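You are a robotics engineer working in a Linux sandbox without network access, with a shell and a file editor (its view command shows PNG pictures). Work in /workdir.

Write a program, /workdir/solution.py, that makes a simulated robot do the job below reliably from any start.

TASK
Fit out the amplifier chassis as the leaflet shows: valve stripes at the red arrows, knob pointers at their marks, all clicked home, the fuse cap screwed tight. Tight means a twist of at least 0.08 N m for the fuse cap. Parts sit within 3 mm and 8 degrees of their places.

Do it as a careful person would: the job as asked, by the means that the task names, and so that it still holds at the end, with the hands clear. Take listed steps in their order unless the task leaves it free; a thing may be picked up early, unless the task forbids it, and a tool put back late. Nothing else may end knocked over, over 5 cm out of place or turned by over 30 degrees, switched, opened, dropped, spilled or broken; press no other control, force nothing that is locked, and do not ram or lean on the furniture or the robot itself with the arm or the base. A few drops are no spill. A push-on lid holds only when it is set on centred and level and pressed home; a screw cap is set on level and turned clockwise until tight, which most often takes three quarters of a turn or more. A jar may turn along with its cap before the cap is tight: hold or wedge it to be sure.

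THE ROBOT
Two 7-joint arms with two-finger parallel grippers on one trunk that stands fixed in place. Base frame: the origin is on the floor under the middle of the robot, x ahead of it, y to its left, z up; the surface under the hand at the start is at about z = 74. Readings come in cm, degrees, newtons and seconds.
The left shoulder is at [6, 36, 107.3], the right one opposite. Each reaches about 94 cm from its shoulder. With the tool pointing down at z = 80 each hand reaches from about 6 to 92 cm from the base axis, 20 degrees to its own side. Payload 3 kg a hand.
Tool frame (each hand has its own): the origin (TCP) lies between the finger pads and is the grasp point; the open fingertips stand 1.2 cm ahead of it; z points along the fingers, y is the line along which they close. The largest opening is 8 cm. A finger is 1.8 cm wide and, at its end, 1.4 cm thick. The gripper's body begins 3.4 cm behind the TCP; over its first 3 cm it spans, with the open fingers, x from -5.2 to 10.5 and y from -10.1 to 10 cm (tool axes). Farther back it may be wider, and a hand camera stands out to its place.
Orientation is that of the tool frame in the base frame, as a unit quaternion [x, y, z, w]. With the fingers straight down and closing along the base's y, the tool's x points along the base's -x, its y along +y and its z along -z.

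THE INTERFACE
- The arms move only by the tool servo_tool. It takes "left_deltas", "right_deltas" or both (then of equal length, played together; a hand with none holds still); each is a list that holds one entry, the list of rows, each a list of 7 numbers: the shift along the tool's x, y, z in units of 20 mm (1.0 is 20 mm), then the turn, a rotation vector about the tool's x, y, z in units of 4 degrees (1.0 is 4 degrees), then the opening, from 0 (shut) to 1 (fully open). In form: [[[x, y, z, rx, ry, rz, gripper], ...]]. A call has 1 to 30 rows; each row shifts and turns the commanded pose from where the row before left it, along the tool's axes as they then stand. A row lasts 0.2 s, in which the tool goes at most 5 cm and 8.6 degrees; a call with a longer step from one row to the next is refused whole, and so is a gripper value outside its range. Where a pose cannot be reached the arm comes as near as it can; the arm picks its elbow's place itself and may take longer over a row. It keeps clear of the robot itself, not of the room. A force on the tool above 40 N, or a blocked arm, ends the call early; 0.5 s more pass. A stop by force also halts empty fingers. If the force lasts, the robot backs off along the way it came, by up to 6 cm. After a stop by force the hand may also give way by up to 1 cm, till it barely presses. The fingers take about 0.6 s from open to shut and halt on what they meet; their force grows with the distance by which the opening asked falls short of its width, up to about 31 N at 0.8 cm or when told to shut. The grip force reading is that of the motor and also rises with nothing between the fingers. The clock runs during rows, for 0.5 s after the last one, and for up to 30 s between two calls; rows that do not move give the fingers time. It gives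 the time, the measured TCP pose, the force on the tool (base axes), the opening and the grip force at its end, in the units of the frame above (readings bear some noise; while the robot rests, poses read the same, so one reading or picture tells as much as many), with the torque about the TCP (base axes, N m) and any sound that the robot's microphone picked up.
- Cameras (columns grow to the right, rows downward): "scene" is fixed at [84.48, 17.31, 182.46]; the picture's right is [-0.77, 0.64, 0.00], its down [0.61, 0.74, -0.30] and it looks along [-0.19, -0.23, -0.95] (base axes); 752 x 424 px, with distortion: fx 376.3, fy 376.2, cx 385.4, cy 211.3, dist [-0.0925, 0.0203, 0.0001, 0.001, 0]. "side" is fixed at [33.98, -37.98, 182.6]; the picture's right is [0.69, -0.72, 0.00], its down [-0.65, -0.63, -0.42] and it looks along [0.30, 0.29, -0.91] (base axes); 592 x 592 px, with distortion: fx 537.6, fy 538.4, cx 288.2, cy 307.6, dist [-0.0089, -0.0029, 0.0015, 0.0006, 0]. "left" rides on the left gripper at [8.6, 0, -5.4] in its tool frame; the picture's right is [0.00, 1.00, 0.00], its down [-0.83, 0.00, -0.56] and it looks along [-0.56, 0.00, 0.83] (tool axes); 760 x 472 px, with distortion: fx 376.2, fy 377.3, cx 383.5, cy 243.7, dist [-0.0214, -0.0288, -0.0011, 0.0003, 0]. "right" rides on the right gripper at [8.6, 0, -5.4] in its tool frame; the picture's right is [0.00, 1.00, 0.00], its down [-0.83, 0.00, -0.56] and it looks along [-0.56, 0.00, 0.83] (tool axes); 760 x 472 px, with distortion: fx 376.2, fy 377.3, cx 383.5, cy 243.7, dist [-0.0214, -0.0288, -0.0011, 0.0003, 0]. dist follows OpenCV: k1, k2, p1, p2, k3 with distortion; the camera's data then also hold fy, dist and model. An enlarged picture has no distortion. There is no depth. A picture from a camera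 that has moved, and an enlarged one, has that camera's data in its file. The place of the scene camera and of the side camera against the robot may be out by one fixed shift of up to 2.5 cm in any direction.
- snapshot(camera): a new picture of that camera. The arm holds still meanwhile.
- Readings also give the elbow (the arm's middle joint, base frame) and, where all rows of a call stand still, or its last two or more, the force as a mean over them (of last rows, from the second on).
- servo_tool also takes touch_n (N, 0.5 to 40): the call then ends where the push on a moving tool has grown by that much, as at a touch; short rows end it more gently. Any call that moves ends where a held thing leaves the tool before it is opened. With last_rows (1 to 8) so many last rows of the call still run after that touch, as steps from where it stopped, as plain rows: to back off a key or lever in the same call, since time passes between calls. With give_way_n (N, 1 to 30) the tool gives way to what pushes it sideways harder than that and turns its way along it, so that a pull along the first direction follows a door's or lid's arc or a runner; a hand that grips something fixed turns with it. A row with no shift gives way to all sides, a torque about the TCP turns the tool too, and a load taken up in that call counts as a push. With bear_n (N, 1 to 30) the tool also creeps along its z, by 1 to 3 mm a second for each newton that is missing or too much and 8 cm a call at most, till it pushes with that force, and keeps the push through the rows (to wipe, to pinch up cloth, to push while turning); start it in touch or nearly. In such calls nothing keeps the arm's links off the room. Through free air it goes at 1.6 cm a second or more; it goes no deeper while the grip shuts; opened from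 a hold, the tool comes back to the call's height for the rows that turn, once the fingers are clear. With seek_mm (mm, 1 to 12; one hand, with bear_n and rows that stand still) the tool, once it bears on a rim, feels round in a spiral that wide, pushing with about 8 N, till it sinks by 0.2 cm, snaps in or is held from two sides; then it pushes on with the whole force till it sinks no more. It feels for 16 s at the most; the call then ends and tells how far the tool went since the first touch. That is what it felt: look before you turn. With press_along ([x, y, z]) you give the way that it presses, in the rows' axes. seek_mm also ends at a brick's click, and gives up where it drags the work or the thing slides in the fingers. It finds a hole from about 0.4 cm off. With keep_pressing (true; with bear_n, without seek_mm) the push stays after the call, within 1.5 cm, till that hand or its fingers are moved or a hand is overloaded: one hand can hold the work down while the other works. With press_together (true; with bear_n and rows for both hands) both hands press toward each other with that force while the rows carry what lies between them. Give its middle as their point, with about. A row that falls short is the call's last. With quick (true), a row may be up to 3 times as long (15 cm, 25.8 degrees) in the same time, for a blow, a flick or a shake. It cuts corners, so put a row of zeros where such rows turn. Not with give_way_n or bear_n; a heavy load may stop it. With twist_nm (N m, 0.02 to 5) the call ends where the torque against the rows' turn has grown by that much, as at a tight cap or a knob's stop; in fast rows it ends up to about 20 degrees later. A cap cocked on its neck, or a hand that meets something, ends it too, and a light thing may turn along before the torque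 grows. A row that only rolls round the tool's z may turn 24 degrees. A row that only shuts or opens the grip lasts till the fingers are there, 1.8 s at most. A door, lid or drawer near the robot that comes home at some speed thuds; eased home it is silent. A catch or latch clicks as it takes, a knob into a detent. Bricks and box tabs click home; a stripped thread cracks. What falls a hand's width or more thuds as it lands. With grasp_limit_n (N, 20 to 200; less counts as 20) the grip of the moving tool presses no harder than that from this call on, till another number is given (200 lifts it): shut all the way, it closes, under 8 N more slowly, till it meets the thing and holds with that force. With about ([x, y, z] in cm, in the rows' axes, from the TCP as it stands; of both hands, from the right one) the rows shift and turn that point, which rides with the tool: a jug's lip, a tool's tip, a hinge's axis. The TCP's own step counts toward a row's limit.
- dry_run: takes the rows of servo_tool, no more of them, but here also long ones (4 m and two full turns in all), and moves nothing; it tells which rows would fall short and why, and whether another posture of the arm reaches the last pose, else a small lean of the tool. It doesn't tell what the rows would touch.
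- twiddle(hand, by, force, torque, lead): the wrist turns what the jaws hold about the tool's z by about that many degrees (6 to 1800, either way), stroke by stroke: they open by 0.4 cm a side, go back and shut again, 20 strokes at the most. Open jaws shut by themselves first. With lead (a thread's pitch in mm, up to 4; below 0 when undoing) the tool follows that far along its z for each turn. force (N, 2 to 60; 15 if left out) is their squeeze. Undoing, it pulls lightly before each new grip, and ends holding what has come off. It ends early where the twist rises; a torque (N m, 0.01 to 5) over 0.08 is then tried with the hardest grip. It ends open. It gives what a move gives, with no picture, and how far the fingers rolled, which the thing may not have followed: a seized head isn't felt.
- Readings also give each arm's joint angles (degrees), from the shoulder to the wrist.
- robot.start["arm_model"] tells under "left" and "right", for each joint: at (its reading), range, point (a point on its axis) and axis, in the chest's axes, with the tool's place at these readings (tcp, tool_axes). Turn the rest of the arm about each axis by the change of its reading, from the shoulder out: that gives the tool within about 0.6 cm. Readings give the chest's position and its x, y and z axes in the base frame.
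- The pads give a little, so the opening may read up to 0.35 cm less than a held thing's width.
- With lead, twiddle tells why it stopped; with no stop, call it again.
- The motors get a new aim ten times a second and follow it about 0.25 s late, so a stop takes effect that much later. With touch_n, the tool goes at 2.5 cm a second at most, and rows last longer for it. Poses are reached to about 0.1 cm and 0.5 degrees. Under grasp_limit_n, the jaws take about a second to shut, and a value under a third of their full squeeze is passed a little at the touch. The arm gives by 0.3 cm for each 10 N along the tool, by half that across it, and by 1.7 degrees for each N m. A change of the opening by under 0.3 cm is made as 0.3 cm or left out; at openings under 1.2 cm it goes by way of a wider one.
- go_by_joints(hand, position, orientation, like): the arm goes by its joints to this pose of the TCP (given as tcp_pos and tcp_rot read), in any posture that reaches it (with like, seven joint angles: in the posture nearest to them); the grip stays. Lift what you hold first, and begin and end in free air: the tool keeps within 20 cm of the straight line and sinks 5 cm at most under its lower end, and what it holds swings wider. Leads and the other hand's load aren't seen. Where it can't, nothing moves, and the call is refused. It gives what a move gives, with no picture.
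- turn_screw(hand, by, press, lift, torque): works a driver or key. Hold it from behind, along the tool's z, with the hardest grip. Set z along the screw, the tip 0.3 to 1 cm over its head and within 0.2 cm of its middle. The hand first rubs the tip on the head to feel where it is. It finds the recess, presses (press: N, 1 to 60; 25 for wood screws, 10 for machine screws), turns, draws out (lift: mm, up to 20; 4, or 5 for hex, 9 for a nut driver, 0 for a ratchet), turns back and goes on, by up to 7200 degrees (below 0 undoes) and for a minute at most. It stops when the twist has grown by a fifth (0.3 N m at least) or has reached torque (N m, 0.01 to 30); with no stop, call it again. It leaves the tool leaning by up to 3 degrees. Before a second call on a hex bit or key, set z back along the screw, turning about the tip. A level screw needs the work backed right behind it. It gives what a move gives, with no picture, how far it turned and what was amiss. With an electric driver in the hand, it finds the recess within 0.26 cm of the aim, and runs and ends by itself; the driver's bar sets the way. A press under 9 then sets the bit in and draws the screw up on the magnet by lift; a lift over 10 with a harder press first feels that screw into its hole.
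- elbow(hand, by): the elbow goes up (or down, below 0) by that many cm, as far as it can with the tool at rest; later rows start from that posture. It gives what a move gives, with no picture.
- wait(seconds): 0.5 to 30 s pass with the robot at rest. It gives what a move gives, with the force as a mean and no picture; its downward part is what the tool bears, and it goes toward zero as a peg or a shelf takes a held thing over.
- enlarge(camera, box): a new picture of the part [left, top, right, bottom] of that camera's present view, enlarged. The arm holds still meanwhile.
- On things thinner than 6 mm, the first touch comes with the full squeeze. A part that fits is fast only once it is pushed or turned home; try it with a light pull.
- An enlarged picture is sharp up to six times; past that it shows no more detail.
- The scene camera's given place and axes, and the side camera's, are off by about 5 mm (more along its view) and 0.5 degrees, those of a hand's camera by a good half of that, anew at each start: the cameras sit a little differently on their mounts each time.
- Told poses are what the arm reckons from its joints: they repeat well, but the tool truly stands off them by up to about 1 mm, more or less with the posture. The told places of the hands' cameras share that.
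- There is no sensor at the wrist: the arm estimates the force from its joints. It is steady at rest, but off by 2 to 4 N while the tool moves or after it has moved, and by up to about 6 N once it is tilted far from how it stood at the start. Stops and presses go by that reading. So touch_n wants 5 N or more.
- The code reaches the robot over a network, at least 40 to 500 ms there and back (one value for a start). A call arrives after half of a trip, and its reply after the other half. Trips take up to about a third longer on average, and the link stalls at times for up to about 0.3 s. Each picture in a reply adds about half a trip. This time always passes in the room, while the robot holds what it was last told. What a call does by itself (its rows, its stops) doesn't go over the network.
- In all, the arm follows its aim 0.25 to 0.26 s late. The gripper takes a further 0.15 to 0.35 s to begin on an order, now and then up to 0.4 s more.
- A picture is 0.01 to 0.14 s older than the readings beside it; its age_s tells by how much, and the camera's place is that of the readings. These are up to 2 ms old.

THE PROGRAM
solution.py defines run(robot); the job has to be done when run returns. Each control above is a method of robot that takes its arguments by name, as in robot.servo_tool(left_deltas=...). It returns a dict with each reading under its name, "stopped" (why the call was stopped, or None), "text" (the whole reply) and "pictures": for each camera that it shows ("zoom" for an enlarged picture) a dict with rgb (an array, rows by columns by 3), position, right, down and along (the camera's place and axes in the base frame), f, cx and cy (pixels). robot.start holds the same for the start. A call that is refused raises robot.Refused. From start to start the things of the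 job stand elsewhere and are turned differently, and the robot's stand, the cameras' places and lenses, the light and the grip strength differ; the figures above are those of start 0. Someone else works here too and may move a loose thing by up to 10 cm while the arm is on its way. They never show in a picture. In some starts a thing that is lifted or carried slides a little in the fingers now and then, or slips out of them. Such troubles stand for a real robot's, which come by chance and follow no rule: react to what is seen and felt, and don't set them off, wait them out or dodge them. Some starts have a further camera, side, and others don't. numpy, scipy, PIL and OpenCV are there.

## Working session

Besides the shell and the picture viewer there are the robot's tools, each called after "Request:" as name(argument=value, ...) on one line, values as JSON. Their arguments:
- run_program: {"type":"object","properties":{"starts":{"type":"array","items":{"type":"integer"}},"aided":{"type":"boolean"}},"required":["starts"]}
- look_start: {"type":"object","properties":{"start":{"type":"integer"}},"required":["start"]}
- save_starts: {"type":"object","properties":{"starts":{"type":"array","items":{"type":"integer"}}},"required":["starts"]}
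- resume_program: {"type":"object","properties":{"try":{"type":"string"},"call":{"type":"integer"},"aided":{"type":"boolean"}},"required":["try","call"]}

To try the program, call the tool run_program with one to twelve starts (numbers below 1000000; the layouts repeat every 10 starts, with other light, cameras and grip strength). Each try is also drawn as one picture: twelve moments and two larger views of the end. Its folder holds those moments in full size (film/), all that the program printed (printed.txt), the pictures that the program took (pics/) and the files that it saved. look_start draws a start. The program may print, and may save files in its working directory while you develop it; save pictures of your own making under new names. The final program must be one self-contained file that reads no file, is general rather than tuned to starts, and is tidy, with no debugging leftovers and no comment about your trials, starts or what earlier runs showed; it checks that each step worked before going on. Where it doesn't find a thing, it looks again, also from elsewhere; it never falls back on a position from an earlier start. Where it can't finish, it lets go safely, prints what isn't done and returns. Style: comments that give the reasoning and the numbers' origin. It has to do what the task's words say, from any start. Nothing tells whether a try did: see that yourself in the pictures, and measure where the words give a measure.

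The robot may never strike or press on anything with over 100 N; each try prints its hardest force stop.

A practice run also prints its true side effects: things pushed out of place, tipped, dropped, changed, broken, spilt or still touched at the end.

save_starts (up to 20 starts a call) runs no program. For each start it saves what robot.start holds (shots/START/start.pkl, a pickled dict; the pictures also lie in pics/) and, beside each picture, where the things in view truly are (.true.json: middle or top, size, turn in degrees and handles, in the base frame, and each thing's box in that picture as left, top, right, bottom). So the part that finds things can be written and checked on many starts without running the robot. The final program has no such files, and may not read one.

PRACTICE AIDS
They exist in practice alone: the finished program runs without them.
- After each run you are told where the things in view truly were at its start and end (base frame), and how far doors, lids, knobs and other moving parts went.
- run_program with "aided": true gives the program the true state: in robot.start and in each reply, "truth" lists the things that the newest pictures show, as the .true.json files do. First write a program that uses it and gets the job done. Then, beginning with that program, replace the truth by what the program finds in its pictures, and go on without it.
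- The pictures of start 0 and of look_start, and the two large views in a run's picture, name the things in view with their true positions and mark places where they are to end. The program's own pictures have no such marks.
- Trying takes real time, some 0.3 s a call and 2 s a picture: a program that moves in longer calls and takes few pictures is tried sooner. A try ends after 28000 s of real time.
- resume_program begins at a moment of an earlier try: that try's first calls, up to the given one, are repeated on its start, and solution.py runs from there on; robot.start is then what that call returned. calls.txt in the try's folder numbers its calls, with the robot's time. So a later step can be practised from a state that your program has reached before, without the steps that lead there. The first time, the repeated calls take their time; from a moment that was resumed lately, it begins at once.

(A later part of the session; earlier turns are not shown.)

```bash
cd /workdir && ls && wc -l src/*.py dev/*.py && cat src/10_base.py src/20_shapes.py src/25_things.py
```

```text
__pycache__
build.sh
dev
pics
runs
shots
solution.py
src
start0
tools_show.py
   107 src/10_base.py
   126 src/20_shapes.py
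   153 src/25_things.py
   235 src/30_view.py
   432 src/40_bench.py
   196 src/50_arm.py
   274 src/60_plan.py
   141 src/70_scout.py
   262 src/80_job.py
    55 dev/arm0.py
    64 dev/base.py
    39 dev/cal0.py
    24 dev/collect.py
    10 dev/data.py
   109 dev/devtail.py
    24 dev/env.py
    27 dev/io_.py
    16 dev/look.py
    42 dev/m_ch.py
    22 dev/m_ch2.py
    17 dev/m_ch3.py
    22 dev/m_f.py
    22 dev/m_p.py
    49 dev/meas.py
    18 dev/mont.py
    31 dev/plan_t.py
     4 dev/prof.py
    38 dev/prof2.py
    47 dev/prof3.py
    18 dev/ptr.py
    14 dev/ptr2.py
    27 dev/runpics.py
     9 dev/show.py
     9 dev/sub.py
    20 dev/t.py
    20 dev/t2.py
    18 dev/t3.py
    35 dev/x_press.py
  2776 total
"""Fit out the valve amplifier chassis.

Lengths are in cm, angles in degrees, forces in N.  A pose is a 4 x 4 matrix in the base frame.
"""
import copy
import itertools
from dataclasses import dataclass
from functools import cached_property, lru_cache

import cv2
import numpy as np
from scipy import linalg, ndimage, sparse
from scipy.spatial.transform import Rotation

# ---------------------------------------------------------------------------------------------
# Geometry (most helpers take stacks of vectors or poses as well as single ones)
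# ---------------------------------------------------------------------------------------------

UP = np.array([0.0, 0.0, 1.0])
DOWN = np.diag([-1.0, 1.0, -1.0])  # tool axes with the fingers down, closing along the base's y
CELL = 0.2                         # side of a cell of the height maps
CORNER = np.array([10.0, -90.0])   # they cover all that the hands can reach on the table
MAP_SIZE = (550, 900)


def norm(v):
    return np.linalg.norm(v, axis=-1)


def unit(v):
    return v / np.maximum(norm(v), 1e-9)[..., None]


def dot(a, b):
    return np.sum(a * b, axis=-1)


def wrap(degrees):
    return (degrees + 180.0) % 360.0 - 180.0


def heading(degrees):
    """The level unit vector at this angle from the base's x."""
    angle = np.radians(degrees)
    return np.stack([np.cos(angle), np.sin(angle), np.zeros_like(angle)], axis=-1)


def bearing(v):
    return np.degrees(np.arctan2(v[..., 1], v[..., 0]))


def angle_between(a, b):
    return np.degrees(np.arccos(np.clip(dot(unit(a), unit(b)), -1.0, 1.0)))


def turn(vector):
    """The rotation matrix of a rotation vector in degrees."""
    vector = np.asarray(vector, float)
    matrices = Rotation.from_rotvec(vector.reshape(-1, 3), degrees=True).as_matrix()
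    return matrices.reshape(vector.shape + (3,))


def yawed(degrees):
    return turn(np.multiply.outer(degrees, UP))


def swing(a, b):
    """The rotation vector of the shortest turn from direction a to direction b."""
    axis = np.cross(a, b) + [1e-7, 0.0, 0.0]  # opposite directions need some axis too
    return unit(axis) * angle_between(a, b)[..., None]


def frame(axes=np.eye(3), place=np.zeros(3)):
    axes, place = np.asarray(axes, float), np.asarray(place, float)
    pose = np.zeros(np.broadcast_shapes(axes.shape[:-2], place.shape[:-1]) + (4, 4))
    pose[..., :3, :3], pose[..., :3, 3], pose[..., 3, 3] = axes, place, 1.0
    return pose


def place_of(pose):
    return pose[..., :3, 3]


def axis_of(pose):
    return pose[..., :3, 2]


def shifted(pose, by):
    return frame(pose[..., :3, :3], place_of(pose) + by)


def carry(pose, points):
    """Points given in a pose's own frame, in the frame that the pose is given in."""
    return np.asarray(points) @ np.swapaxes(pose[..., :3, :3], -1, -2) + place_of(pose)[..., None, :]


def grid(*axes):
    return np.stack(np.meshgrid(*axes, indexing="ij"), axis=-1).reshape(-1, len(axes)).astype(float)


def corners(x, y, z):
    return grid(x, y, z)


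def cells_of(points):
    index = np.rint((points[..., :2] - CORNER) / CELL).astype(int)
    return np.clip(index[..., 0], 0, MAP_SIZE[0] - 1), np.clip(index[..., 1], 0, MAP_SIZE[1] - 1)


# ---------------------------------------------------------------------------------------------
# Shapes.  Each one tells which edges and which coloured patches an eye at a given place sees.
# ---------------------------------------------------------------------------------------------

# Colours as (hue, its tolerance, least and most saturation, least and most lightness).  Hue and
# saturation are the angle and length of (log R/G, log B/G) after white balance; lightness is the
# log of the brightness over that of the surroundings.  The limits hold nine tenths of each paint.
PAINTS = {"red": (0, 22, 0.35, 9, -9, 9), "orange": (-43, 20, 0.45, 9, -9, 9), "yellow": (-80, 15, 0.4, 9, -9, 9),
          "green": (-150, 25, 0.35, 9, -9, 9), "blue": (130, 17, 0.36, 9, -9, 9), "mat": (143, 18, 0.14, 0.4, -9, 9),
          "wood": (-57, 16, 0.24, 0.55, -9, 9), "grey": (0, 999, -9, 0.25, -9, 9), "dark": (0, 999, -9, 0.5, -9, -0.3),
          "cream": (0, 999, -9, 0.18, 0.2, 9), "mirror": (0, 999, -9, 0.42, -9, 9)}
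COLOURS = list(PAINTS)


def circle(x, y, z, radius, count=16):
    """Points on a level circle, each with the direction of the edge there."""
    angles = (np.arange(count) + 0.5) * 360.0 / count
    return np.c_[[x, y, z] + radius * heading(angles), heading(angles + 90.0)]


def line(a, b, count=12):
    a, b = np.asarray(a, float), np.asarray(b, float)
    shares = (np.arange(count)[:, None] + 0.5) / count
    return np.c_[a + shares * (b - a), np.tile(unit(b - a), (count, 1))]


def rectangle(x, y, z, spacing=1.0):
    loop = [(x[0], y[0], z), (x[1], y[0], z), (x[1], y[1], z), (x[0], y[1], z)]
    return np.concatenate([line(a, b, max(3, int(norm(np.subtract(a, b)) / spacing)))
                           for a, b in zip(loop, loop[1:] + loop[:1])])


class Flat:
    """A thing whose edges stay where they are for any eye above it."""
    stands = True

    def __init__(self, edges, paint=()):
        self.wire = np.concatenate(edges)
        self.length = 2 * norm(self.wire[:, :3]).max()
        self.colours = np.array([COLOURS.index(colour) for colour, spots in paint for _ in spots], int)
        self.spots = np.array([spot for _, spots in paint for spot in spots], float).reshape(-1, 3)

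    def edges(self, eyes):
        wire = np.broadcast_to(self.wire, (len(eyes),) + self.wire.shape)
        return wire[..., :3], wire[..., 3:], np.ones(wire.shape[:2])

    def patches(self, eyes):
        spots = np.broadcast_to(self.spots, (len(eyes),) + self.spots.shape)
        return spots, self.colours, np.ones(spots.shape[:2])


class Turned:
    """A body of revolution.  Its frame is at its middle, with z towards the end that goes up.

    Heights are given from its foot.  solids and glass: (from, to, radius) of opaque and of clear
    cylinders; rings: (height, radius) of visible circles; dome: (height, radius) of the base of a
    round top; paint: (colour, from, to, radius) of a wall, or of a face where from equals to.
    One that is too slim to stand is upright only in a hole or in the fingers.
    """

    def __init__(self, length, solids, rings, paint, glass=(), dome=None, stands=True):
        self.length, self.dome, self.stands = length, dome, stands
        self.solids = list(solids)
        if dome:  # the cylinder inside the dome stands for it where it hides things
            self.solids.append((dome[0], (dome[0] + length) / 2, 0.86 * dome[1]))
        self.walls = np.array([(z, r, min(1.0, (z1 - z0) / 2.0)) for z0, z1, r in [*solids, *glass]
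                               for z in np.linspace(z0, z1, 2 * int(3 + z1 - z0) + 1)[1::2]])
        self.rings = np.concatenate([circle(0, 0, z, r) for z, r in rings])
        spots = []
        for colour, z0, z1, r in paint:
            if z0 == z1:
                outward = UP if z0 > length / 2 else -UP
                spots += [(COLOURS.index(colour), *(r * side + z0 * UP), *outward, r * r)
                          for side in heading(np.array([45.0, 135.0, 225.0, 315.0]))]
            else:
                spots += [(COLOURS.index(colour), *(r * side + z * UP), *side, r * (z1 - z0) / 4)
                          for side in heading(np.array([-45.0, 0.0, 45.0])) for z in np.linspace(z0, z1, 7)[1::2]]
        self.spots = np.array(spots)

    def _facing(self, eyes):
        """Work in a frame at the foot that is spun so that the eye lies over its +x."""
        eye = np.c_[norm(eyes[:, :2]), np.zeros(len(eyes)), eyes[:, 2] + self.length / 2]
        return eye[:, None], frame(yawed(bearing(eyes)), -UP * self.length / 2)

    def _in_sight(self, points, eye):
        """False where the line from a point to the eye runs through one of the solids."""
        ray = eye - points
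        rise = np.where(np.abs(ray[..., 2]) < 1e-6, 1e-6, ray[..., 2])
        nearest = -dot(points[..., :2], ray[..., :2]) / np.maximum(dot(ray[..., :2], ray[..., :2]), 1e-9)
        clear = np.ones(ray.shape[:-1], bool)
        for z0, z1, radius in self.solids:
            a, b = (z0 + 0.02 - points[..., 2]) / rise, (z1 - 0.02 - points[..., 2]) / rise
            enter, leave = np.maximum(np.minimum(a, b), 0.0), np.maximum(a, b)
            share = np.clip(nearest, enter, np.maximum(enter, leave))[..., None]
            clear &= (leave <= enter) | (norm((points + share * ray)[..., :2]) > radius - 0.02)
        return clear

    def edges(self, eyes):
        eye, spun = self._facing(eyes)
        z, r, share = self.walls.T
        grazing = np.degrees(np.arccos(np.minimum(r / np.maximum(eye[..., 0], 1e-6), 1.0)))
        foreshortened = share * unit(eye)[..., 0] * (grazing > 0)
        pieces = [(r[:, None] * heading(side * grazing) + np.outer(z, UP), UP, foreshortened) for side in (-1, 1)]
        pieces.append((self.rings[:, :3], self.rings[:, 3:], np.ones((len(eyes), len(self.rings)))))
        if self.dome:
            # Squeezed along z the dome is part of a unit sphere, whose outline is a circle.
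            base, radius = self.dome
            stretch = np.array([radius, radius, self.length - base])
            sight = (eye - base * UP) / stretch
            far = norm(sight)[..., None]
            side = np.array([0.0, 1.0, 0.0])
            over = np.cross(sight / far, side)
            cos, sin = heading(np.linspace(20.0, 160.0, 8)).T[:2, :, None]
            rim = sight / far ** 2 + np.sqrt(1 - far ** -2.0) * (cos * side + sin * over)
            pieces.append((rim * stretch + base * UP, unit((cos * over - sin * side) * stretch), rim[..., 2] > 0))
        points, tangents = (np.concatenate([np.broadcast_to(p[k], p[2].shape + (3,)) for p in pieces], 1) for k in (0, 1))
        weights = np.concatenate([p[2] for p in pieces], 1) * self._in_sight(points, eye)
        return carry(spun, points), tangents @ np.swapaxes(spun[:, :3, :3], 1, 2), weights

    def patches(self, eyes):
        eye, spun = self._facing(eyes)
        points, outward, area = self.spots[:, 1:4], self.spots[:, 4:7], self.spots[:, 7]
        weights = area * np.maximum(dot(unit(eye - points), outward), 0.0) * self._in_sight(points, eye)
        return carry(spun, points), self.spots[:, 0].astype(int), weights


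# ---------------------------------------------------------------------------------------------
# The things of the job.  Their sizes were measured in close pictures from the hands' cameras.
# ---------------------------------------------------------------------------------------------

@dataclass(eq=False)
class Kind:
    name: str
    shape: Turned
    body: tuple              # (from, to, radius) of the stretches of its hull, from the foot up
    stations: tuple          # heights on its axis at which the fingers may take it
    sunk: float = 0.0        # how deep its foot lies under the top of the holder that it comes in
    mark: str = ""           # "stripe" or "pointer"; that lies on the +x side of the part's frame
    ink: int = 1             # 1 for a light mark, -1 for a dark one
    topsy: bool = False      # whether it can stand on its head

    @property
    def length(self):
        return self.shape.length

    @property
    def radius(self):
        return max(radius for _, _, radius in self.body)

    @cached_property
    def skin(self):
        """Points all over its hull, closer together than the cells of a height map."""
        hoops = [(z, radius) for z0, z1, radius in self.body for z in np.linspace(z0, z1, 2 + int((z1 - z0) / 0.12))]
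        hoops += [(z, r) for z0, z1, radius in self.body for z in (z0, z1) for r in np.arange(0.0, radius, 0.12)]
        return np.concatenate([circle(0, 0, z - self.length / 2, radius, 80)[:, :3] for z, radius in hoops])

    def foot(self, pose):
        return place_of(pose) - self.length / 2 * axis_of(pose)

    def hull(self, pose):
        """Points on hoops around it."""
        rims = [circle(0, 0, z - self.length / 2, radius, 12)[:, :3]
                for z0, z1, radius in self.body for z in np.linspace(z0, z1, 2 + int((z1 - z0) / 1.5))]
        return carry(pose, np.concatenate(rims))


def large_valve(name, length, colour):
    low, high = 3.1 + np.multiply([0.197, 0.745], length - 3.1)  # the mica discs at the ends of its anode
    dome = length - 0.58
    shape = Turned(length, solids=[(1.21, 3.09, 1.58), (low, high, 0.86)], glass=[(3.14, dome, 1.36)], dome=(dome, 1.36),
                   rings=[(1.21, 1.58), (3.09, 1.58), (3.14, 1.36), (low, 1.25), (high, 1.25), (dome, 1.36)],
                   paint=[(colour, 1.21, 3.09, 1.58)])
    return Kind(name, shape, ((0.0, 1.2, 1.0), (1.2, 3.1, 1.58), (3.1, length, 1.38)),
                stations=(length - 1.5, length - 2.5, length / 2), sunk=0.9, mark="stripe")


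def knob(name, colour, length=1.8, radius=1.13, bore=0.35, **more):
    shape = Turned(length, solids=[(0.0, length - 0.45, radius), (length - 0.45, length - 0.03, radius - 0.04)],
                   rings=[(0.0, bore), (0.0, radius), (length - 0.45, radius), (length - 0.03, radius - 0.04)],
                   paint=[(colour, length, length, 0.7), (colour.replace("cream", "grey"), 0.0, length - 0.2, radius)])
    return Kind(name, shape, ((0.0, length, radius),), stations=(length - 0.7, length - 0.3), topsy=True, **more)


OUTPUT_VALVE = large_valve("output valve", 9.3, "dark")
RECTIFIER = large_valve("rectifier valve", 7.7, "orange")
SMALL_VALVE = Kind("small valve",
                   Turned(5.7, solids=[(1.75, 4.46, 0.62)], glass=[(0.7, 5.3, 0.96)], dome=(5.3, 0.96),
                          rings=[(1.75, 0.9), (4.46, 0.9), (5.3, 0.96)], paint=[("mirror", 1.9, 4.3, 0.62)]),
                   ((0.0, 0.7, 0.6), (0.7, 5.7, 0.98)), stations=(4.5, 3.7, 2.9), sunk=0.7)
CAN = Kind("screening can",
           Turned(6.5, solids=[(0.0, 6.5, 1.38)], paint=[("mirror", 0.5, 6.0, 1.38), ("mirror", 6.5, 6.5, 0.95)],
                  rings=[(0.0, 1.38), (0.0, 1.17), (6.17, 1.38), (6.5, 1.37), (6.5, 0.49)]),
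           ((0.0, 6.5, 1.39),), stations=(5.3, 4.3, 3.3), topsy=True)
CAPACITOR = Kind("filter capacitor",
                 Turned(5.8, solids=[(0.06, 5.55, 1.74)], rings=[(0.06, 1.74), (4.64, 1.74), (5.15, 1.74), (5.8, 1.35)],
                        paint=[("blue", 0.3, 4.4, 1.74), ("yellow", 4.8, 5.0, 1.74)]),
                 ((0.0, 5.8, 1.75),), stations=(4.6, 3.8, 2.9), topsy=True)
FUSE = Kind("fuse",
            Turned(3.2, solids=[(0.0, 0.5, 0.3), (2.7, 3.2, 0.3)], glass=[(0.5, 2.7, 0.28)], stands=False,
                   rings=[(z, 0.3) for z in (0.0, 0.5, 2.7, 3.2)], paint=[("mirror", 0.0, 0.5, 0.3), ("mirror", 2.7, 3.2, 0.3)]),
            ((0.0, 3.2, 0.3),), stations=(3.0,), sunk=1.2)
FUSE_CAP = knob("fuse cap", "dark", length=2.15, radius=1.17, bore=0.8)
KNOBS = [knob(f"{name} knob", colour, mark="pointer", ink=ink) for name, colour, ink in
         [("red", "red", 1), ("blue", "blue", 1), ("green", "green", 1), ("yellow", "yellow", -1), ("white", "cream", -1)]]


@dataclass(eq=False)
class Seat:
    kind: Kind
    spot: tuple              # on the chassis' top, in the chassis' frame
    mouth: float             # height over the top at which the part's foot first meets something
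    depth: float             # height of its foot over the top when it is home
    entered: float           # under this height over its home it is past all rims
    facing: float = None     # where its mark has to point, from the chassis' x
    clicks: bool = True
    lean: float = 5.5        # how far it may lean there

    def pose(self, chassis, foot=None, spin=None):
        """The part's pose when home, or with its foot at another height or with another spin."""
        height = (self.depth if foot is None else foot) + self.kind.length / 2
        return chassis @ frame(yawed((self.facing or 0.0) if spin is None else spin), [*self.spot, height])


# The chassis' frame is at the middle of its top, with x from the knobs to the large valves.
LARGE_SOCKETS = [(5.6, 12.5), (5.6, 6.0), (5.6, -0.5)]
SMALL_SOCKETS = [(-1.8, 12.5), (-1.8, 6.5), (-1.8, 0.5)]
CLAMPS = [(-1.8, -5.8), (-1.8, -12.4)]
SHAFTS = [(-7.3, 13.0 - 5.3 * k) for k in range(5)]
HOLDER = (-7.6, -13.5)
FITTINGS = [(LARGE_SOCKETS, 1.75, 1.25), (SMALL_SOCKETS, 1.15, 0.85), (CLAMPS, 2.15, 1.5), (SHAFTS, 0.5, 1.45),
            ([HOLDER], 0.8, 2.2)]  # with their radii and heights
TRANSFORMER = ((2.8, 10.0), (-15.0, -6.5), (0.0, 6.1))

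# The leaflet's steps, in its order.  Stripes face the arrows in front of the sockets; the knobs'
# marks lie behind them.
SEATS = [*(Seat(kind, spot, 1.24, 0.35, 0.65, 180.0) for kind, spot in zip((OUTPUT_VALVE, OUTPUT_VALVE, RECTIFIER), LARGE_SOCKETS)),
         *(Seat(SMALL_VALVE, spot, 0.84, 0.35, 0.4, lean=2.5) for spot in SMALL_SOCKETS),  # or the can won't go over it
         *(Seat(CAN, spot, 6.05, 0.15, 0.55) for spot in SMALL_SOCKETS),
         *(Seat(CAPACITOR, spot, 1.5, 0.1, 1.0) for spot in CLAMPS),
         Seat(FUSE, HOLDER, 2.2, 0.1, 1.0, clicks=False, lean=12.0), Seat(FUSE_CAP, HOLDER, 3.3, 1.52, 0.52, clicks=False, lean=12.0),
         *(Seat(kind, spot, 1.42, 0.4, 0.75, 0.0) for kind, spot in zip(KNOBS, SHAFTS))]

CHASSIS = Flat([*(circle(*spot, 0.07, r) for spot in SHAFTS for r in (1.569, 1.248)),
                *(circle(*spot, 1.31, r) for spot in LARGE_SOCKETS for r in (1.686, 0.957)),
                *(circle(*spot, 0.91, r) for spot in SMALL_SOCKETS for r in (1.109, 0.647)),
                *(circle(*spot, 1.56, r) for spot in CLAMPS for r in (2.084, 1.847)),
                line((-5.14, -15, 0.07), (-5.14, 15, 0.07), 20)])
CHASSIS_OUTLINE = Flat([rectangle((-10, 10), (-16, 16), 0.0), line((-5.14, -15, 0), (-5.14, 15, 0), 30),
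                        *(circle(*spot, 0.0, 1.4, 8) for spot in SHAFTS),
                        *(circle(*spot, 1.24, 0.96, 8) for spot in LARGE_SOCKETS),
                        *(circle(*spot, 1.49, 1.85, 12) for spot in CLAMPS)])
CHASSIS_HEIGHT, MAT_HEIGHT, HOLDER_HEIGHT = 4.5, 0.8, 1.2


@dataclass(eq=False)
class Holder:
    """A wooden block with holes, in which parts come.  Its frame is at the middle of its top."""
    width: float
    length: float
    holes: tuple
    bore: float
    takes: tuple

    @cached_property
    def shape(self):
        x, y = self.width / 2, self.length / 2
        spots = grid([0.5 - x, x - 0.5], np.linspace(0.5 - y, y - 0.5, 8), [0.0])
        return Flat([rectangle((-x, x), (-y, y), 0.0, 0.5)], [("wood", spots)])


HOLDERS = [Holder(5.4, 21.0, (-7.0, 0.0, 7.0), 1.1, (OUTPUT_VALVE, RECTIFIER)),
           Holder(5.0, 21.0, (-7.0, 0.0, 7.0), 0.7, (SMALL_VALVE,)),
           Holder(3.6, 3.6, (0.0,), 0.4, (FUSE,))]

# An A3 sheet that leans back by 30 degrees; its frame is on the table under the middle of its foot.
LEAFLET_CORNERS = np.array([(0.0, -21.0, 1.0), (0.0, 21.0, 1.0), (14.85, 21.0, 26.7), (14.85, -21.0, 26.7)])
LEAFLET = Flat([line(a, b, 30) for a, b in zip(LEAFLET_CORNERS, np.roll(LEAFLET_CORNERS, 1, 0))])
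```

```bash
cd /workdir && cat src/80_job.py dev/devtail.py
```

```text
# ---------------------------------------------------------------------------------------------
# The job
# ---------------------------------------------------------------------------------------------

MOVES = 10               # tries for one seat; a lying part takes three moves when all goes well
TOUCH = 7.0              # a push that counts as a touch; the force reading drifts by up to 4 N
PRESS = 33.0             # push fits take up to 30 N, and the arm backs off at 40
# Where a part is tried, around its aim, if it meets a rim.
PROBES = np.r_[np.zeros((1, 3)), 0.12 * heading(np.arange(0.0, 360.0, 60.0)), 0.24 * heading(np.arange(18.0, 360.0, 36.0))]


def squared(hold, endwise):
    """A part's pose in the tool's frame once the pads have centred it and, by its sides, turned it flat to them."""
    along = axis_of(hold) * [1, endwise, 1]
    return frame(turn(swing(axis_of(hold), along)) @ hold[:3, :3], place_of(hold) * [1, 0, 1])


class Job(Scout):

    # ---- taking and leaving

    def approach(self, part, move):
        """Come down around a part, after a last look at it from just above, and shut the fingers."""
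        arm, kind = move.arm, part.kind
        rise = kind.hull(part.pose)[:, 2].max() + 1.5 - carry(move.start, fingers(move.opening))[:, 2].min()
        hover = shifted(move.start, max(rise, 3.5) * UP - move.roll)
        arm.aperture = move.opening
        self.travel(arm, hover)
        view = arm.picture(part.place, kind.length + 6.0)
        self.bench.mask(view, part)
        pose, score = best_fit([view], kind.shape, part.pose[None], doubt((0.15, 0.15, 0.03), 0.5), (0.3, 0.2, 0.12))
        if score < SURE or norm(place_of(pose) - part.place) > 0.25:
            pose = part.pose
            self.study(part)
            if norm(place_of(pose) - part.place) > 0.2 or angle_between(axis_of(pose), axis_of(part.pose)) > 5.0:
                raise Mishap(f"the {kind.name} has moved")
            self.travel(arm, hover)
        pose = shifted(pose, move.roll)
        start = shifted(move.start, place_of(pose) - place_of(move.pose))
        arm.glide(shifted(start, 3.0 * UP - move.roll))
        if move.roll.any():
            astride = shifted(start, ASTRIDE * kind.radius * UP)
            arm.glide(shifted(astride, -move.roll), 0.3, touch_n=TOUCH)
            arm.glide(astride, 0.1, touch_n=TOUCH)
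        if arm.glide(start, 0.3, touch_n=TOUCH) and arm.tool[2, 3] > start[2, 3] + 0.35:
            raise lost(part, "or something next to it is in the fingers' way")
        arm.grip(0.0)
        endwise = move.width == kind.length
        if abs(arm.opening - move.width) > 0.5 + 0.2 * endwise or arm.opening < kind.radius:  # the pads give by up to 0.35 cm
            arm.grip(move.opening)
            raise lost(part, "isn't between the fingers as it should be")
        arm.load, arm.hold = part, squared(np.linalg.inv(arm.tool) @ pose, endwise)

    def lift(self, arm, opening):
        part = arm.load
        if arm.glide(shifted(arm.tool, 1.6 * UP), 0.4, touch_n=20.0):
            self.let_go(arm, opening)
            raise lost(part, "didn't come up freely")
        part.seat, part.fast = None, False

    def aim(self, arm, goal, lift, seat=None):
        """Hold the part that high over its goal, going by a picture of it in the fingers.

        Gives the tool's pose for the goal itself.  Where the chassis shows in the same picture,
        the errors of the arm and of the camera's mount drop out.
        """
        kind = arm.load.kind
        self.travel(arm, shifted(goal @ np.linalg.inv(arm.hold), lift * UP))
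        view = arm.picture(place_of(arm.tool @ arm.hold) - 0.25 * kind.length * UP, kind.length + 9.0)
        pose = fit_held(view, kind, arm.tool @ arm.hold)
        arm.hold = np.linalg.inv(arm.tool) @ pose
        if seat:
            self.bench.mask(view, arm.load)
            view.hide(kind.hull(pose))
            if (chassis := sight_chassis(view, self.bench.chassis)) is None:
                raise Moved("the chassis isn't where it was")
            goal = chassis @ np.linalg.inv(self.bench.chassis) @ goal
            self.bench.move_chassis(shifted(self.bench.chassis, (place_of(chassis) - place_of(self.bench.chassis)) * [0.6, 0.6, 0.0]))  # it creeps
        return goal @ np.linalg.inv(arm.hold)

    def let_go(self, arm, opening):
        """Open the fingers and rise until they are clear of the part."""
        part, arm.load = arm.load, None
        self.bench.put(part, arm.tool @ arm.hold)
        arm.grip(opening)
        rise = part.kind.hull(part.pose)[:, 2].max() + 1.5 - carry(arm.tool, fingers(opening))[:, 2].min()
        arm.glide(shifted(arm.tool, max(rise, 3.5) * UP), 1.0)

    def put_down(self, arm, goal, opening):
        tool = self.aim(arm, goal, 1.5)
        # Short rows keep the touch light, although the stop takes effect 0.25 s late.
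        arm.glide(shifted(tool, -0.9 * UP), 0.085, touch_n=5.0)
        self.let_go(arm, opening)

    def put_aside(self, arm):
        """Put down what the hand holds, in any way in which it will rest."""
        if (goal := Room(self.bench, arm.load).rest_for(arm)) is None:
            raise Mishap(f"there is no room to put down the {arm.load.kind.name}")
        self.put_down(arm, goal, min(arm.opening + 2.0, 8.0))

    # ---- fitting

    def press(self, arm, tool, seat):
        """Lower the part lightly and, unless it has met a rim, push it home.  Tells whether it went home."""
        arm.glide(shifted(tool, -0.6 * UP), 0.11, touch_n=TOUCH)
        if arm.tool[2, 3] > tool[2, 3] + seat.entered:
            return False
        if seat.clicks:
            # Pushing up on it bends the arm by 0.05 cm for each N, and outwards by a seventh of that.
            inward = unit((arm.shoulder - place_of(tool)) * [1, 1, 0])
            arm.glide(shifted(arm.tool, (1.7 + arm.tool[2, 3] - tool[2, 3]) * (inward / 7.0 - UP)), 0.11, touch_n=PRESS)
        return arm.heard("snap") or not seat.clicks

    def insert(self, arm, goal, seat):
        """Try the part at its aim and then around it.  It is lifted in between, as sliding on a rim would tilt it."""
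        mouth = seat.mouth - seat.depth
        tool = self.aim(arm, goal, mouth + 1.3, seat)
        for probe in PROBES:
            arm.glide(shifted(tool, probe + (mouth + 0.45) * UP), 0.5)
            if self.press(arm, shifted(tool, probe), seat):
                return
            arm.glide(frame(arm.tool[:3, :3], [*arm.tool[:2, 3], tool[2, 3] + mouth + 0.7]), 0.5)
        raise Mishap(f"the {seat.kind.name} didn't go into its seat")

    def screw_on(self, arm):
        """Turn the cap until the twist has twice in a row reached nearly twice what is asked for."""
        part, start, stops = arm.load, arm.tool, 0
        arm.load = None
        for _ in range(30):  # the thread takes about two turns, or 16 strokes
            arm.reply = arm.robot.twiddle(hand=arm.side, by=45.0, force=15.0, torque=0.15, lead=1.5)
            stops = stops + 1 if "twist" in (arm.reply["stopped"] or "") else 0
            arm.aperture = arm.opening
            start[2, 3] = arm.tool[2, 3]
            arm.glide(start)
            if stops == 2:
                break
        arm.load = part
        return stops == 2

    def install(self, arm, goal, move):
        part, seat = arm.load, move.seat
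        if part.seat:  # it only has to be turned, set upright or pressed
            tool = goal @ np.linalg.inv(arm.hold)
            arm.glide(frame(tool[:3, :3], [*tool[:2, 3], arm.tool[2, 3]]), 0.5)
            part.fast = part.fast and not arm.heard("pop")
            part.fast = self.press(arm, tool, seat) or part.fast
        else:
            self.insert(arm, goal, seat)
            part.fast = True
        if seat.kind is FUSE_CAP:
            part.fast = self.screw_on(arm)
        self.let_go(arm, move.opening)
        if not (part.fast and seat.kind is FUSE_CAP):  # black on black, it is better felt than seen
            self.study(part, [arm.picture(part.place, part.kind.length + 6.0)])

    def is_home(self, part):
        """Whether a part is fast, and well within the 8 degrees that are asked for.  Its seat leaves it 0.1 cm of play."""
        if not part.fast:
            return False
        error = np.linalg.inv(part.seat.pose(self.bench.chassis)) @ part.pose
        return (norm(error[:2, 3]) < 0.5 and abs(error[2, 3]) < 0.4 and part.tilt < part.seat.lean
                and (not part.kind.mark or part.marked and abs(bearing(error[:3, 0])) < 5.0))

    def is_done(self, seat):
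        return any(part.seat is seat and self.is_home(part) for part in self.bench.parts)

    def choose(self, seat):
        """The part for a seat and its next move, or else a move that gets a neighbour out of its way."""
        parts = ([part for part in self.bench.parts if part.seat is seat]
                 or [part for part in self.bench.parts if part.kind is seat.kind and not part.seat])
        if not parts:
            raise Missing(f"no {seat.kind.name} is to be seen")
        part = min(parts, key=lambda part: Planner(self.bench, self.arms, part, seat).effort())
        if not part.seat:
            self.study(part)
        if move := Planner(self.bench, self.arms, part, seat).best():
            return part, move
        neighbours = [other for other in self.bench.parts if other is not part and not other.seat and norm(other.place - part.place) < 15.0]
        for other in sorted(neighbours, key=lambda other: Planner(self.bench, self.arms, part, seat, other).effort() + 0.1 * norm(other.place - part.place)):
            self.study(other)
            if move := Planner(self.bench, self.arms, other, next(s for s in SEATS if s.kind is other.kind)).away_from(part.place):
                return other, move
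        raise Stuck(f"the {part.kind.name} can't be taken")

    def advance(self, seat):
        """Make one move that brings a part nearer to this seat."""
        part, move = self.choose(seat)
        goal = move.end @ np.linalg.inv(move.start) @ move.pose
        self.approach(part, move)
        if not (move.seat and part.seat is move.seat):
            self.lift(move.arm, move.opening)
        if move.seat:
            self.install(move.arm, goal, move)
        else:
            self.put_down(move.arm, goal, move.opening)

    def recover(self, mishap):
        """Get the hands free, and find again whatever has gone astray."""
        for arm in self.arms:
            if arm.load:
                self.put_aside(arm)
        if isinstance(mishap, Moved):
            self.locate()
        if isinstance(mishap, (Missing, Moved)):
            self.survey()
        elif mishap.place is not None:
            self.search_near(mishap.place)

    def attempt(self, step, *arguments):
        """Take a step, and if it goes wrong put things in order again, as far as that can be done.  Gives the mishaps."""
        mishaps = []
        for _ in range(4):
            try:
                step(*arguments)
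                break
            except Mishap as mishap:
                print(f"Trouble: {mishap}.")
                mishaps.append(mishap)
                step, arguments = self.recover, [mishap]
        return mishaps

    def fit(self, seat):
        covered = [other for other in SEATS[:SEATS.index(seat)] if other.spot == seat.spot]
        for _ in range(MOVES):
            if self.is_done(seat) or not all(map(self.is_done, covered)) or any(arm.load for arm in self.arms):
                break
            if any(isinstance(mishap, Stuck) for mishap in self.attempt(self.advance, seat)):
                break

    def inspect(self):
        """Look again at each part that shows: fitting its neighbours may have disturbed it."""
        for part in sorted(self.bench.parts, key=lambda part: -part.place[1]):
            if part.fast and part.kind not in (SMALL_VALVE, FUSE, FUSE_CAP):
                self.attempt(self.study, part)

    def finish(self):
        """Bring both hands clear of the work, and tell what isn't done."""
        for arm in self.arms:
            if arm.load:
                self.attempt(self.put_aside, arm)
            self.attempt(self.travel, arm, arm.home)
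        for number, seat in enumerate(SEATS, 1):
            if not self.is_done(seat):
                print(f"Not done: step {number}, the {seat.kind.name}.")


def run(robot):
    job = Job(robot)
    try:
        job.locate()
        job.survey()
        for _ in range(3):
            for seat in SEATS:
                job.fit(seat)
            job.inspect()
            if all(map(job.is_done, SEATS)):
                break
    except Mishap as mishap:
        print(f"Trouble: {mishap}.")
    job.finish()


# ================= DEV =================
import time, pickle, traceback, os
np.set_printoptions(precision=2, suppress=True, linewidth=220)
class Spy:
    def __init__(s, robot): s.r = robot; s.start = robot.start; s.Refused = robot.Refused; s.n = 0; s.clock = 0; s.truth = robot.start.get('truth')
    def __getattr__(s, name):
        f = getattr(s.r, name)
        def call(**kw):
            r = f(**kw); s.n += 1; s.clock = r.get('clock', s.clock); s.truth = r.get('truth') or s.truth
            if name != 'enlarge':
                side = kw.get('hand') or ('left' if 'left_deltas' in kw else 'right')
                extra = [l[:200] for l in r['text'].split('\n') if l and not l.startswith(('left_', 'right_', 'chest', 'clock', 'left joints', 'right joints'))]
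                how = {k: v for k, v in kw.items() if 'deltas' not in k and k != 'press_along'}
                if extra or how or VERBOSE: print(f'    #{s.n} t={s.clock:.0f} {side[0]} {how or ""} p={r[side + "_tcp_pos"]} F={r[side + "_ft_force"]} o={r[side + "_opening"]} g={r[side + "_grip_force"]}', *extra, flush=True)
            return r
        return call
VERBOSE = False
SPY = None
def desc(pose): return f'{place_of(pose)} tilt {angle_between(axis_of(pose), UP):.1f}/{bearing(axis_of(pose)):.0f} spin {bearing(pose[:3, 0]):.1f}'
def wrap_method(cls, name, before=None, after=None):
    f = getattr(cls, name) if cls else globals()[name]
    def g(*a, **k):
        if before: before(*a, **k)
        r = f(*a, **k)
        if after: after(r, *a, **k)
        return r
    setattr(cls, name, g) if cls else globals().__setitem__(name, g)
def overlay(v, items, name):
    im = np.ascontiguousarray((255 * (v.rgb[:, :, ::-1] / 255.) ** 0.8).astype(np.uint8)); im[v.clear == 0] = im[v.clear == 0] * 0.6
    for shape, pose, c in items:
        X, T, w = v.outline(shape, pose[None])
        for u in v.project(X[0][w[0] > 0]):
            if abs(u).max() < 3000: cv2.circle(im, (int(u[0] * 16), int(u[1] * 16)), 22, c, -1, cv2.LINE_AA, 4)
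    cv2.imwrite(f'o{SPY.n:04d}_{name}.jpg', im)
def near_truth(place):
    t = min(SPY.truth or [], key=lambda t: norm(place - t['centre']), default=None)
    return f"| truth {t['name']} {t['centre']} tilt {t.get('tilt')} yaw {t.get('yaw')}" if t and norm(place - t['centre']) < 2 else ''
LAST = {}
def _pic(v, arm, *a): LAST['view'] = v; LAST.setdefault('views', []).append(v); del LAST['views'][:-7]
wrap_method(Arm, 'picture', after=_pic)
def keep(v, name, **more):
    pickle.dump(dict(side=v.arm.side, tool=v.tool, mount=v.arm.mount, white=v.arm.white, told=v.told, f=v.f, centre=v.centre, scale=v.scale, opening=v.arm.opening, n=SPY.n, truth=SPY.truth, **more), open(f'k{SPY.n:04d}_{name}.pkl', 'wb'))
def _held(pose, view, kind, guess):
    sc = agreement([view], kind.shape, pose[None])[0]
    d = np.linalg.inv(view.tool) @ pose; g = np.linalg.inv(view.tool) @ guess
    print(f'  held #{SPY.n} score {sc:.2f} shift {place_of(d) - place_of(g)} spin {wrap(bearing((np.linalg.inv(guess) @ pose)[:3, 0])):.1f} at {place_of(pose)}', near_truth(place_of(pose)))
    overlay(view, [(kind.shape, guess, (0, 0, 255)), (kind.shape, pose, (0, 255, 0))], 'held')
    keep(view, 'held', kind=kind.name, guess=guess)
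wrap_method(None, 'fit_held', after=_held)
def _sight(pose, view, ch):
    wire = CHASSIS.wire[view.shows(carry(ch, CHASSIS.wire[:, :3]))]
    print(f'  chassis #{SPY.n} n {len(wire)}', None if pose is None else (place_of(pose) - place_of(ch), round(float(agreement([view], Flat([wire]), pose[None])[0]), 2) if len(wire) else 0))
    if pose is None: overlay(view, [(CHASSIS, ch, (0, 0, 255))], 'chassis')
wrap_method(None, 'sight_chassis', after=_sight)
def _study0(job, part, views=()): LAST['n'] = SPY.n; LAST['pose'] = part.pose; LAST['k'] = LAST['views'][-1] if LAST.get('views') else None; LAST['given'] = list(views)
def _study(r, job, part, views=()):
    V = LAST['views']; V = LAST['given'] + V[(V.index(LAST['k']) + 1 if LAST['k'] in V else 0):]
    sc, fl = agreement(V, part.kind.shape, np.array([part.pose, part.pose @ frame(turn([180.0, 0, 0]))]))
    print(f'  study #{LAST["n"]}-{SPY.n} {part.kind.name} views {len(V)} score {sc:.2f}{f"/{fl:.2f}" if part.kind.topsy else ""} {desc(part.pose)} marked {part.marked} moved {part.place - place_of(LAST["pose"])}',
          f'off seat {part.place - place_of(part.seat.pose(job.bench.chassis))}' if part.seat else '', near_truth(part.place))
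    if sc < 0.6:
        for i, v in enumerate(V): overlay(v, [(part.kind.shape, part.pose, (0, 255, 0))], f'study{i}')
wrap_method(Scout, 'study', _study0, _study)
def _appr(job, part, m):
    lean = lambda T: angle_between(axis_of(T), -UP)
    print(f'  move #{SPY.n} {m.arm.side} cost {m.cost:.1f} lean {lean(m.start):.0f}/{lean(m.end):.0f} w {m.width:.1f} op {m.opening:.1f} from {place_of(m.start)} to {place_of(m.end)}', 'SEAT' if m.seat else '', f'ROLL {m.roll}' if m.roll.any() else '')
wrap_method(Job, 'approach', _appr, lambda *a: _ref(*a))
_bf = best_fit
def best_fit(views, shape, guesses, prior, reaches, tolerance=0.12):
    r = _bf(views, shape, guesses, prior, reaches, tolerance)
    if reaches == (0.3, 0.2, 0.12) and len(views) == 1:
        print(f'  hover #{SPY.n} score {r[1]:.2f} shift {place_of(r[0]) - place_of(guesses[0])}')
        if r[1] < 0.6: overlay(views[0], [(shape, r[0], (0, 255, 0))], 'hover')
    return r
class Abort(Exception): pass
def _fitted(r, job, seat):
    LAST['job'] = job
    if not job.is_done(seat):
        LAST['failed'] = LAST.get('failed', 0) + 1; print('SEAT FAILED', SEATS.index(seat))
        if LAST['failed'] > ABORT[0]: raise Abort
def _rec(job, m):
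    LAST['job'] = job; LAST['troubles'] = LAST.get('troubles', 0) + 1
    if LAST['troubles'] > ABORT[1] or time.time() - T0 > ABORT[2]: raise Abort
ABORT = [1, 22, 4500]
wrap_method(Job, 'recover', _rec)
wrap_method(Arm, 'unwind', lambda arm: print(f'  unwind #{SPY.n} {arm.side}', arm.reply[arm.side + '_joint angles']))
def _press(r, job, arm, tool, seat): print(f'  press #{SPY.n} ok {r} above {arm.tool[2, 3] - tool[2, 3]:.2f} off {(place_of(arm.tool) - place_of(tool))[:2]}')
wrap_method(Job, 'press', after=_press)
def _ref(r, job, part, m):
    print(f'  gripped #{SPY.n} o={m.arm.opening} hold {place_of(m.arm.hold)}')
wrap_method(Job, 'fit', lambda job, seat: job.is_done(seat) or print(f'=== {SEATS.index(seat)} {seat.kind.name} #{SPY.n} t={SPY.clock:.0f} real={time.time() - T0:.0f}', flush=True),
            _fitted)
def _anew(r, b, *a):
    print(f'found {len(b.parts)} #{SPY.n} t={SPY.clock:.0f} real={time.time() - T0:.0f} chassis {desc(b.chassis)} holders {len(b.holders)}')
    for p in b.parts:
        if not p.seat: print('     ', p.kind.name, desc(p.pose), near_truth(p.place))
wrap_method(Bench, 'find_anew', after=_anew)
RESULT = []
_run = run
def run(robot):
    global SPY, T0
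    SPY, T0 = Spy(robot), time.time()
    try: (globals().get('experiment') or _run)(SPY)
    except Abort: print('ABORTED')
    except Exception: print(traceback.format_exc())
    job = LAST.get('job')
    print('RESULT', job and ''.join('+' if job.is_done(s) else '-' for s in SEATS), 'troubles', LAST.get('troubles', 0), f't={SPY.clock:.0f} real={time.time() - T0:.0f} calls={SPY.n}')
```

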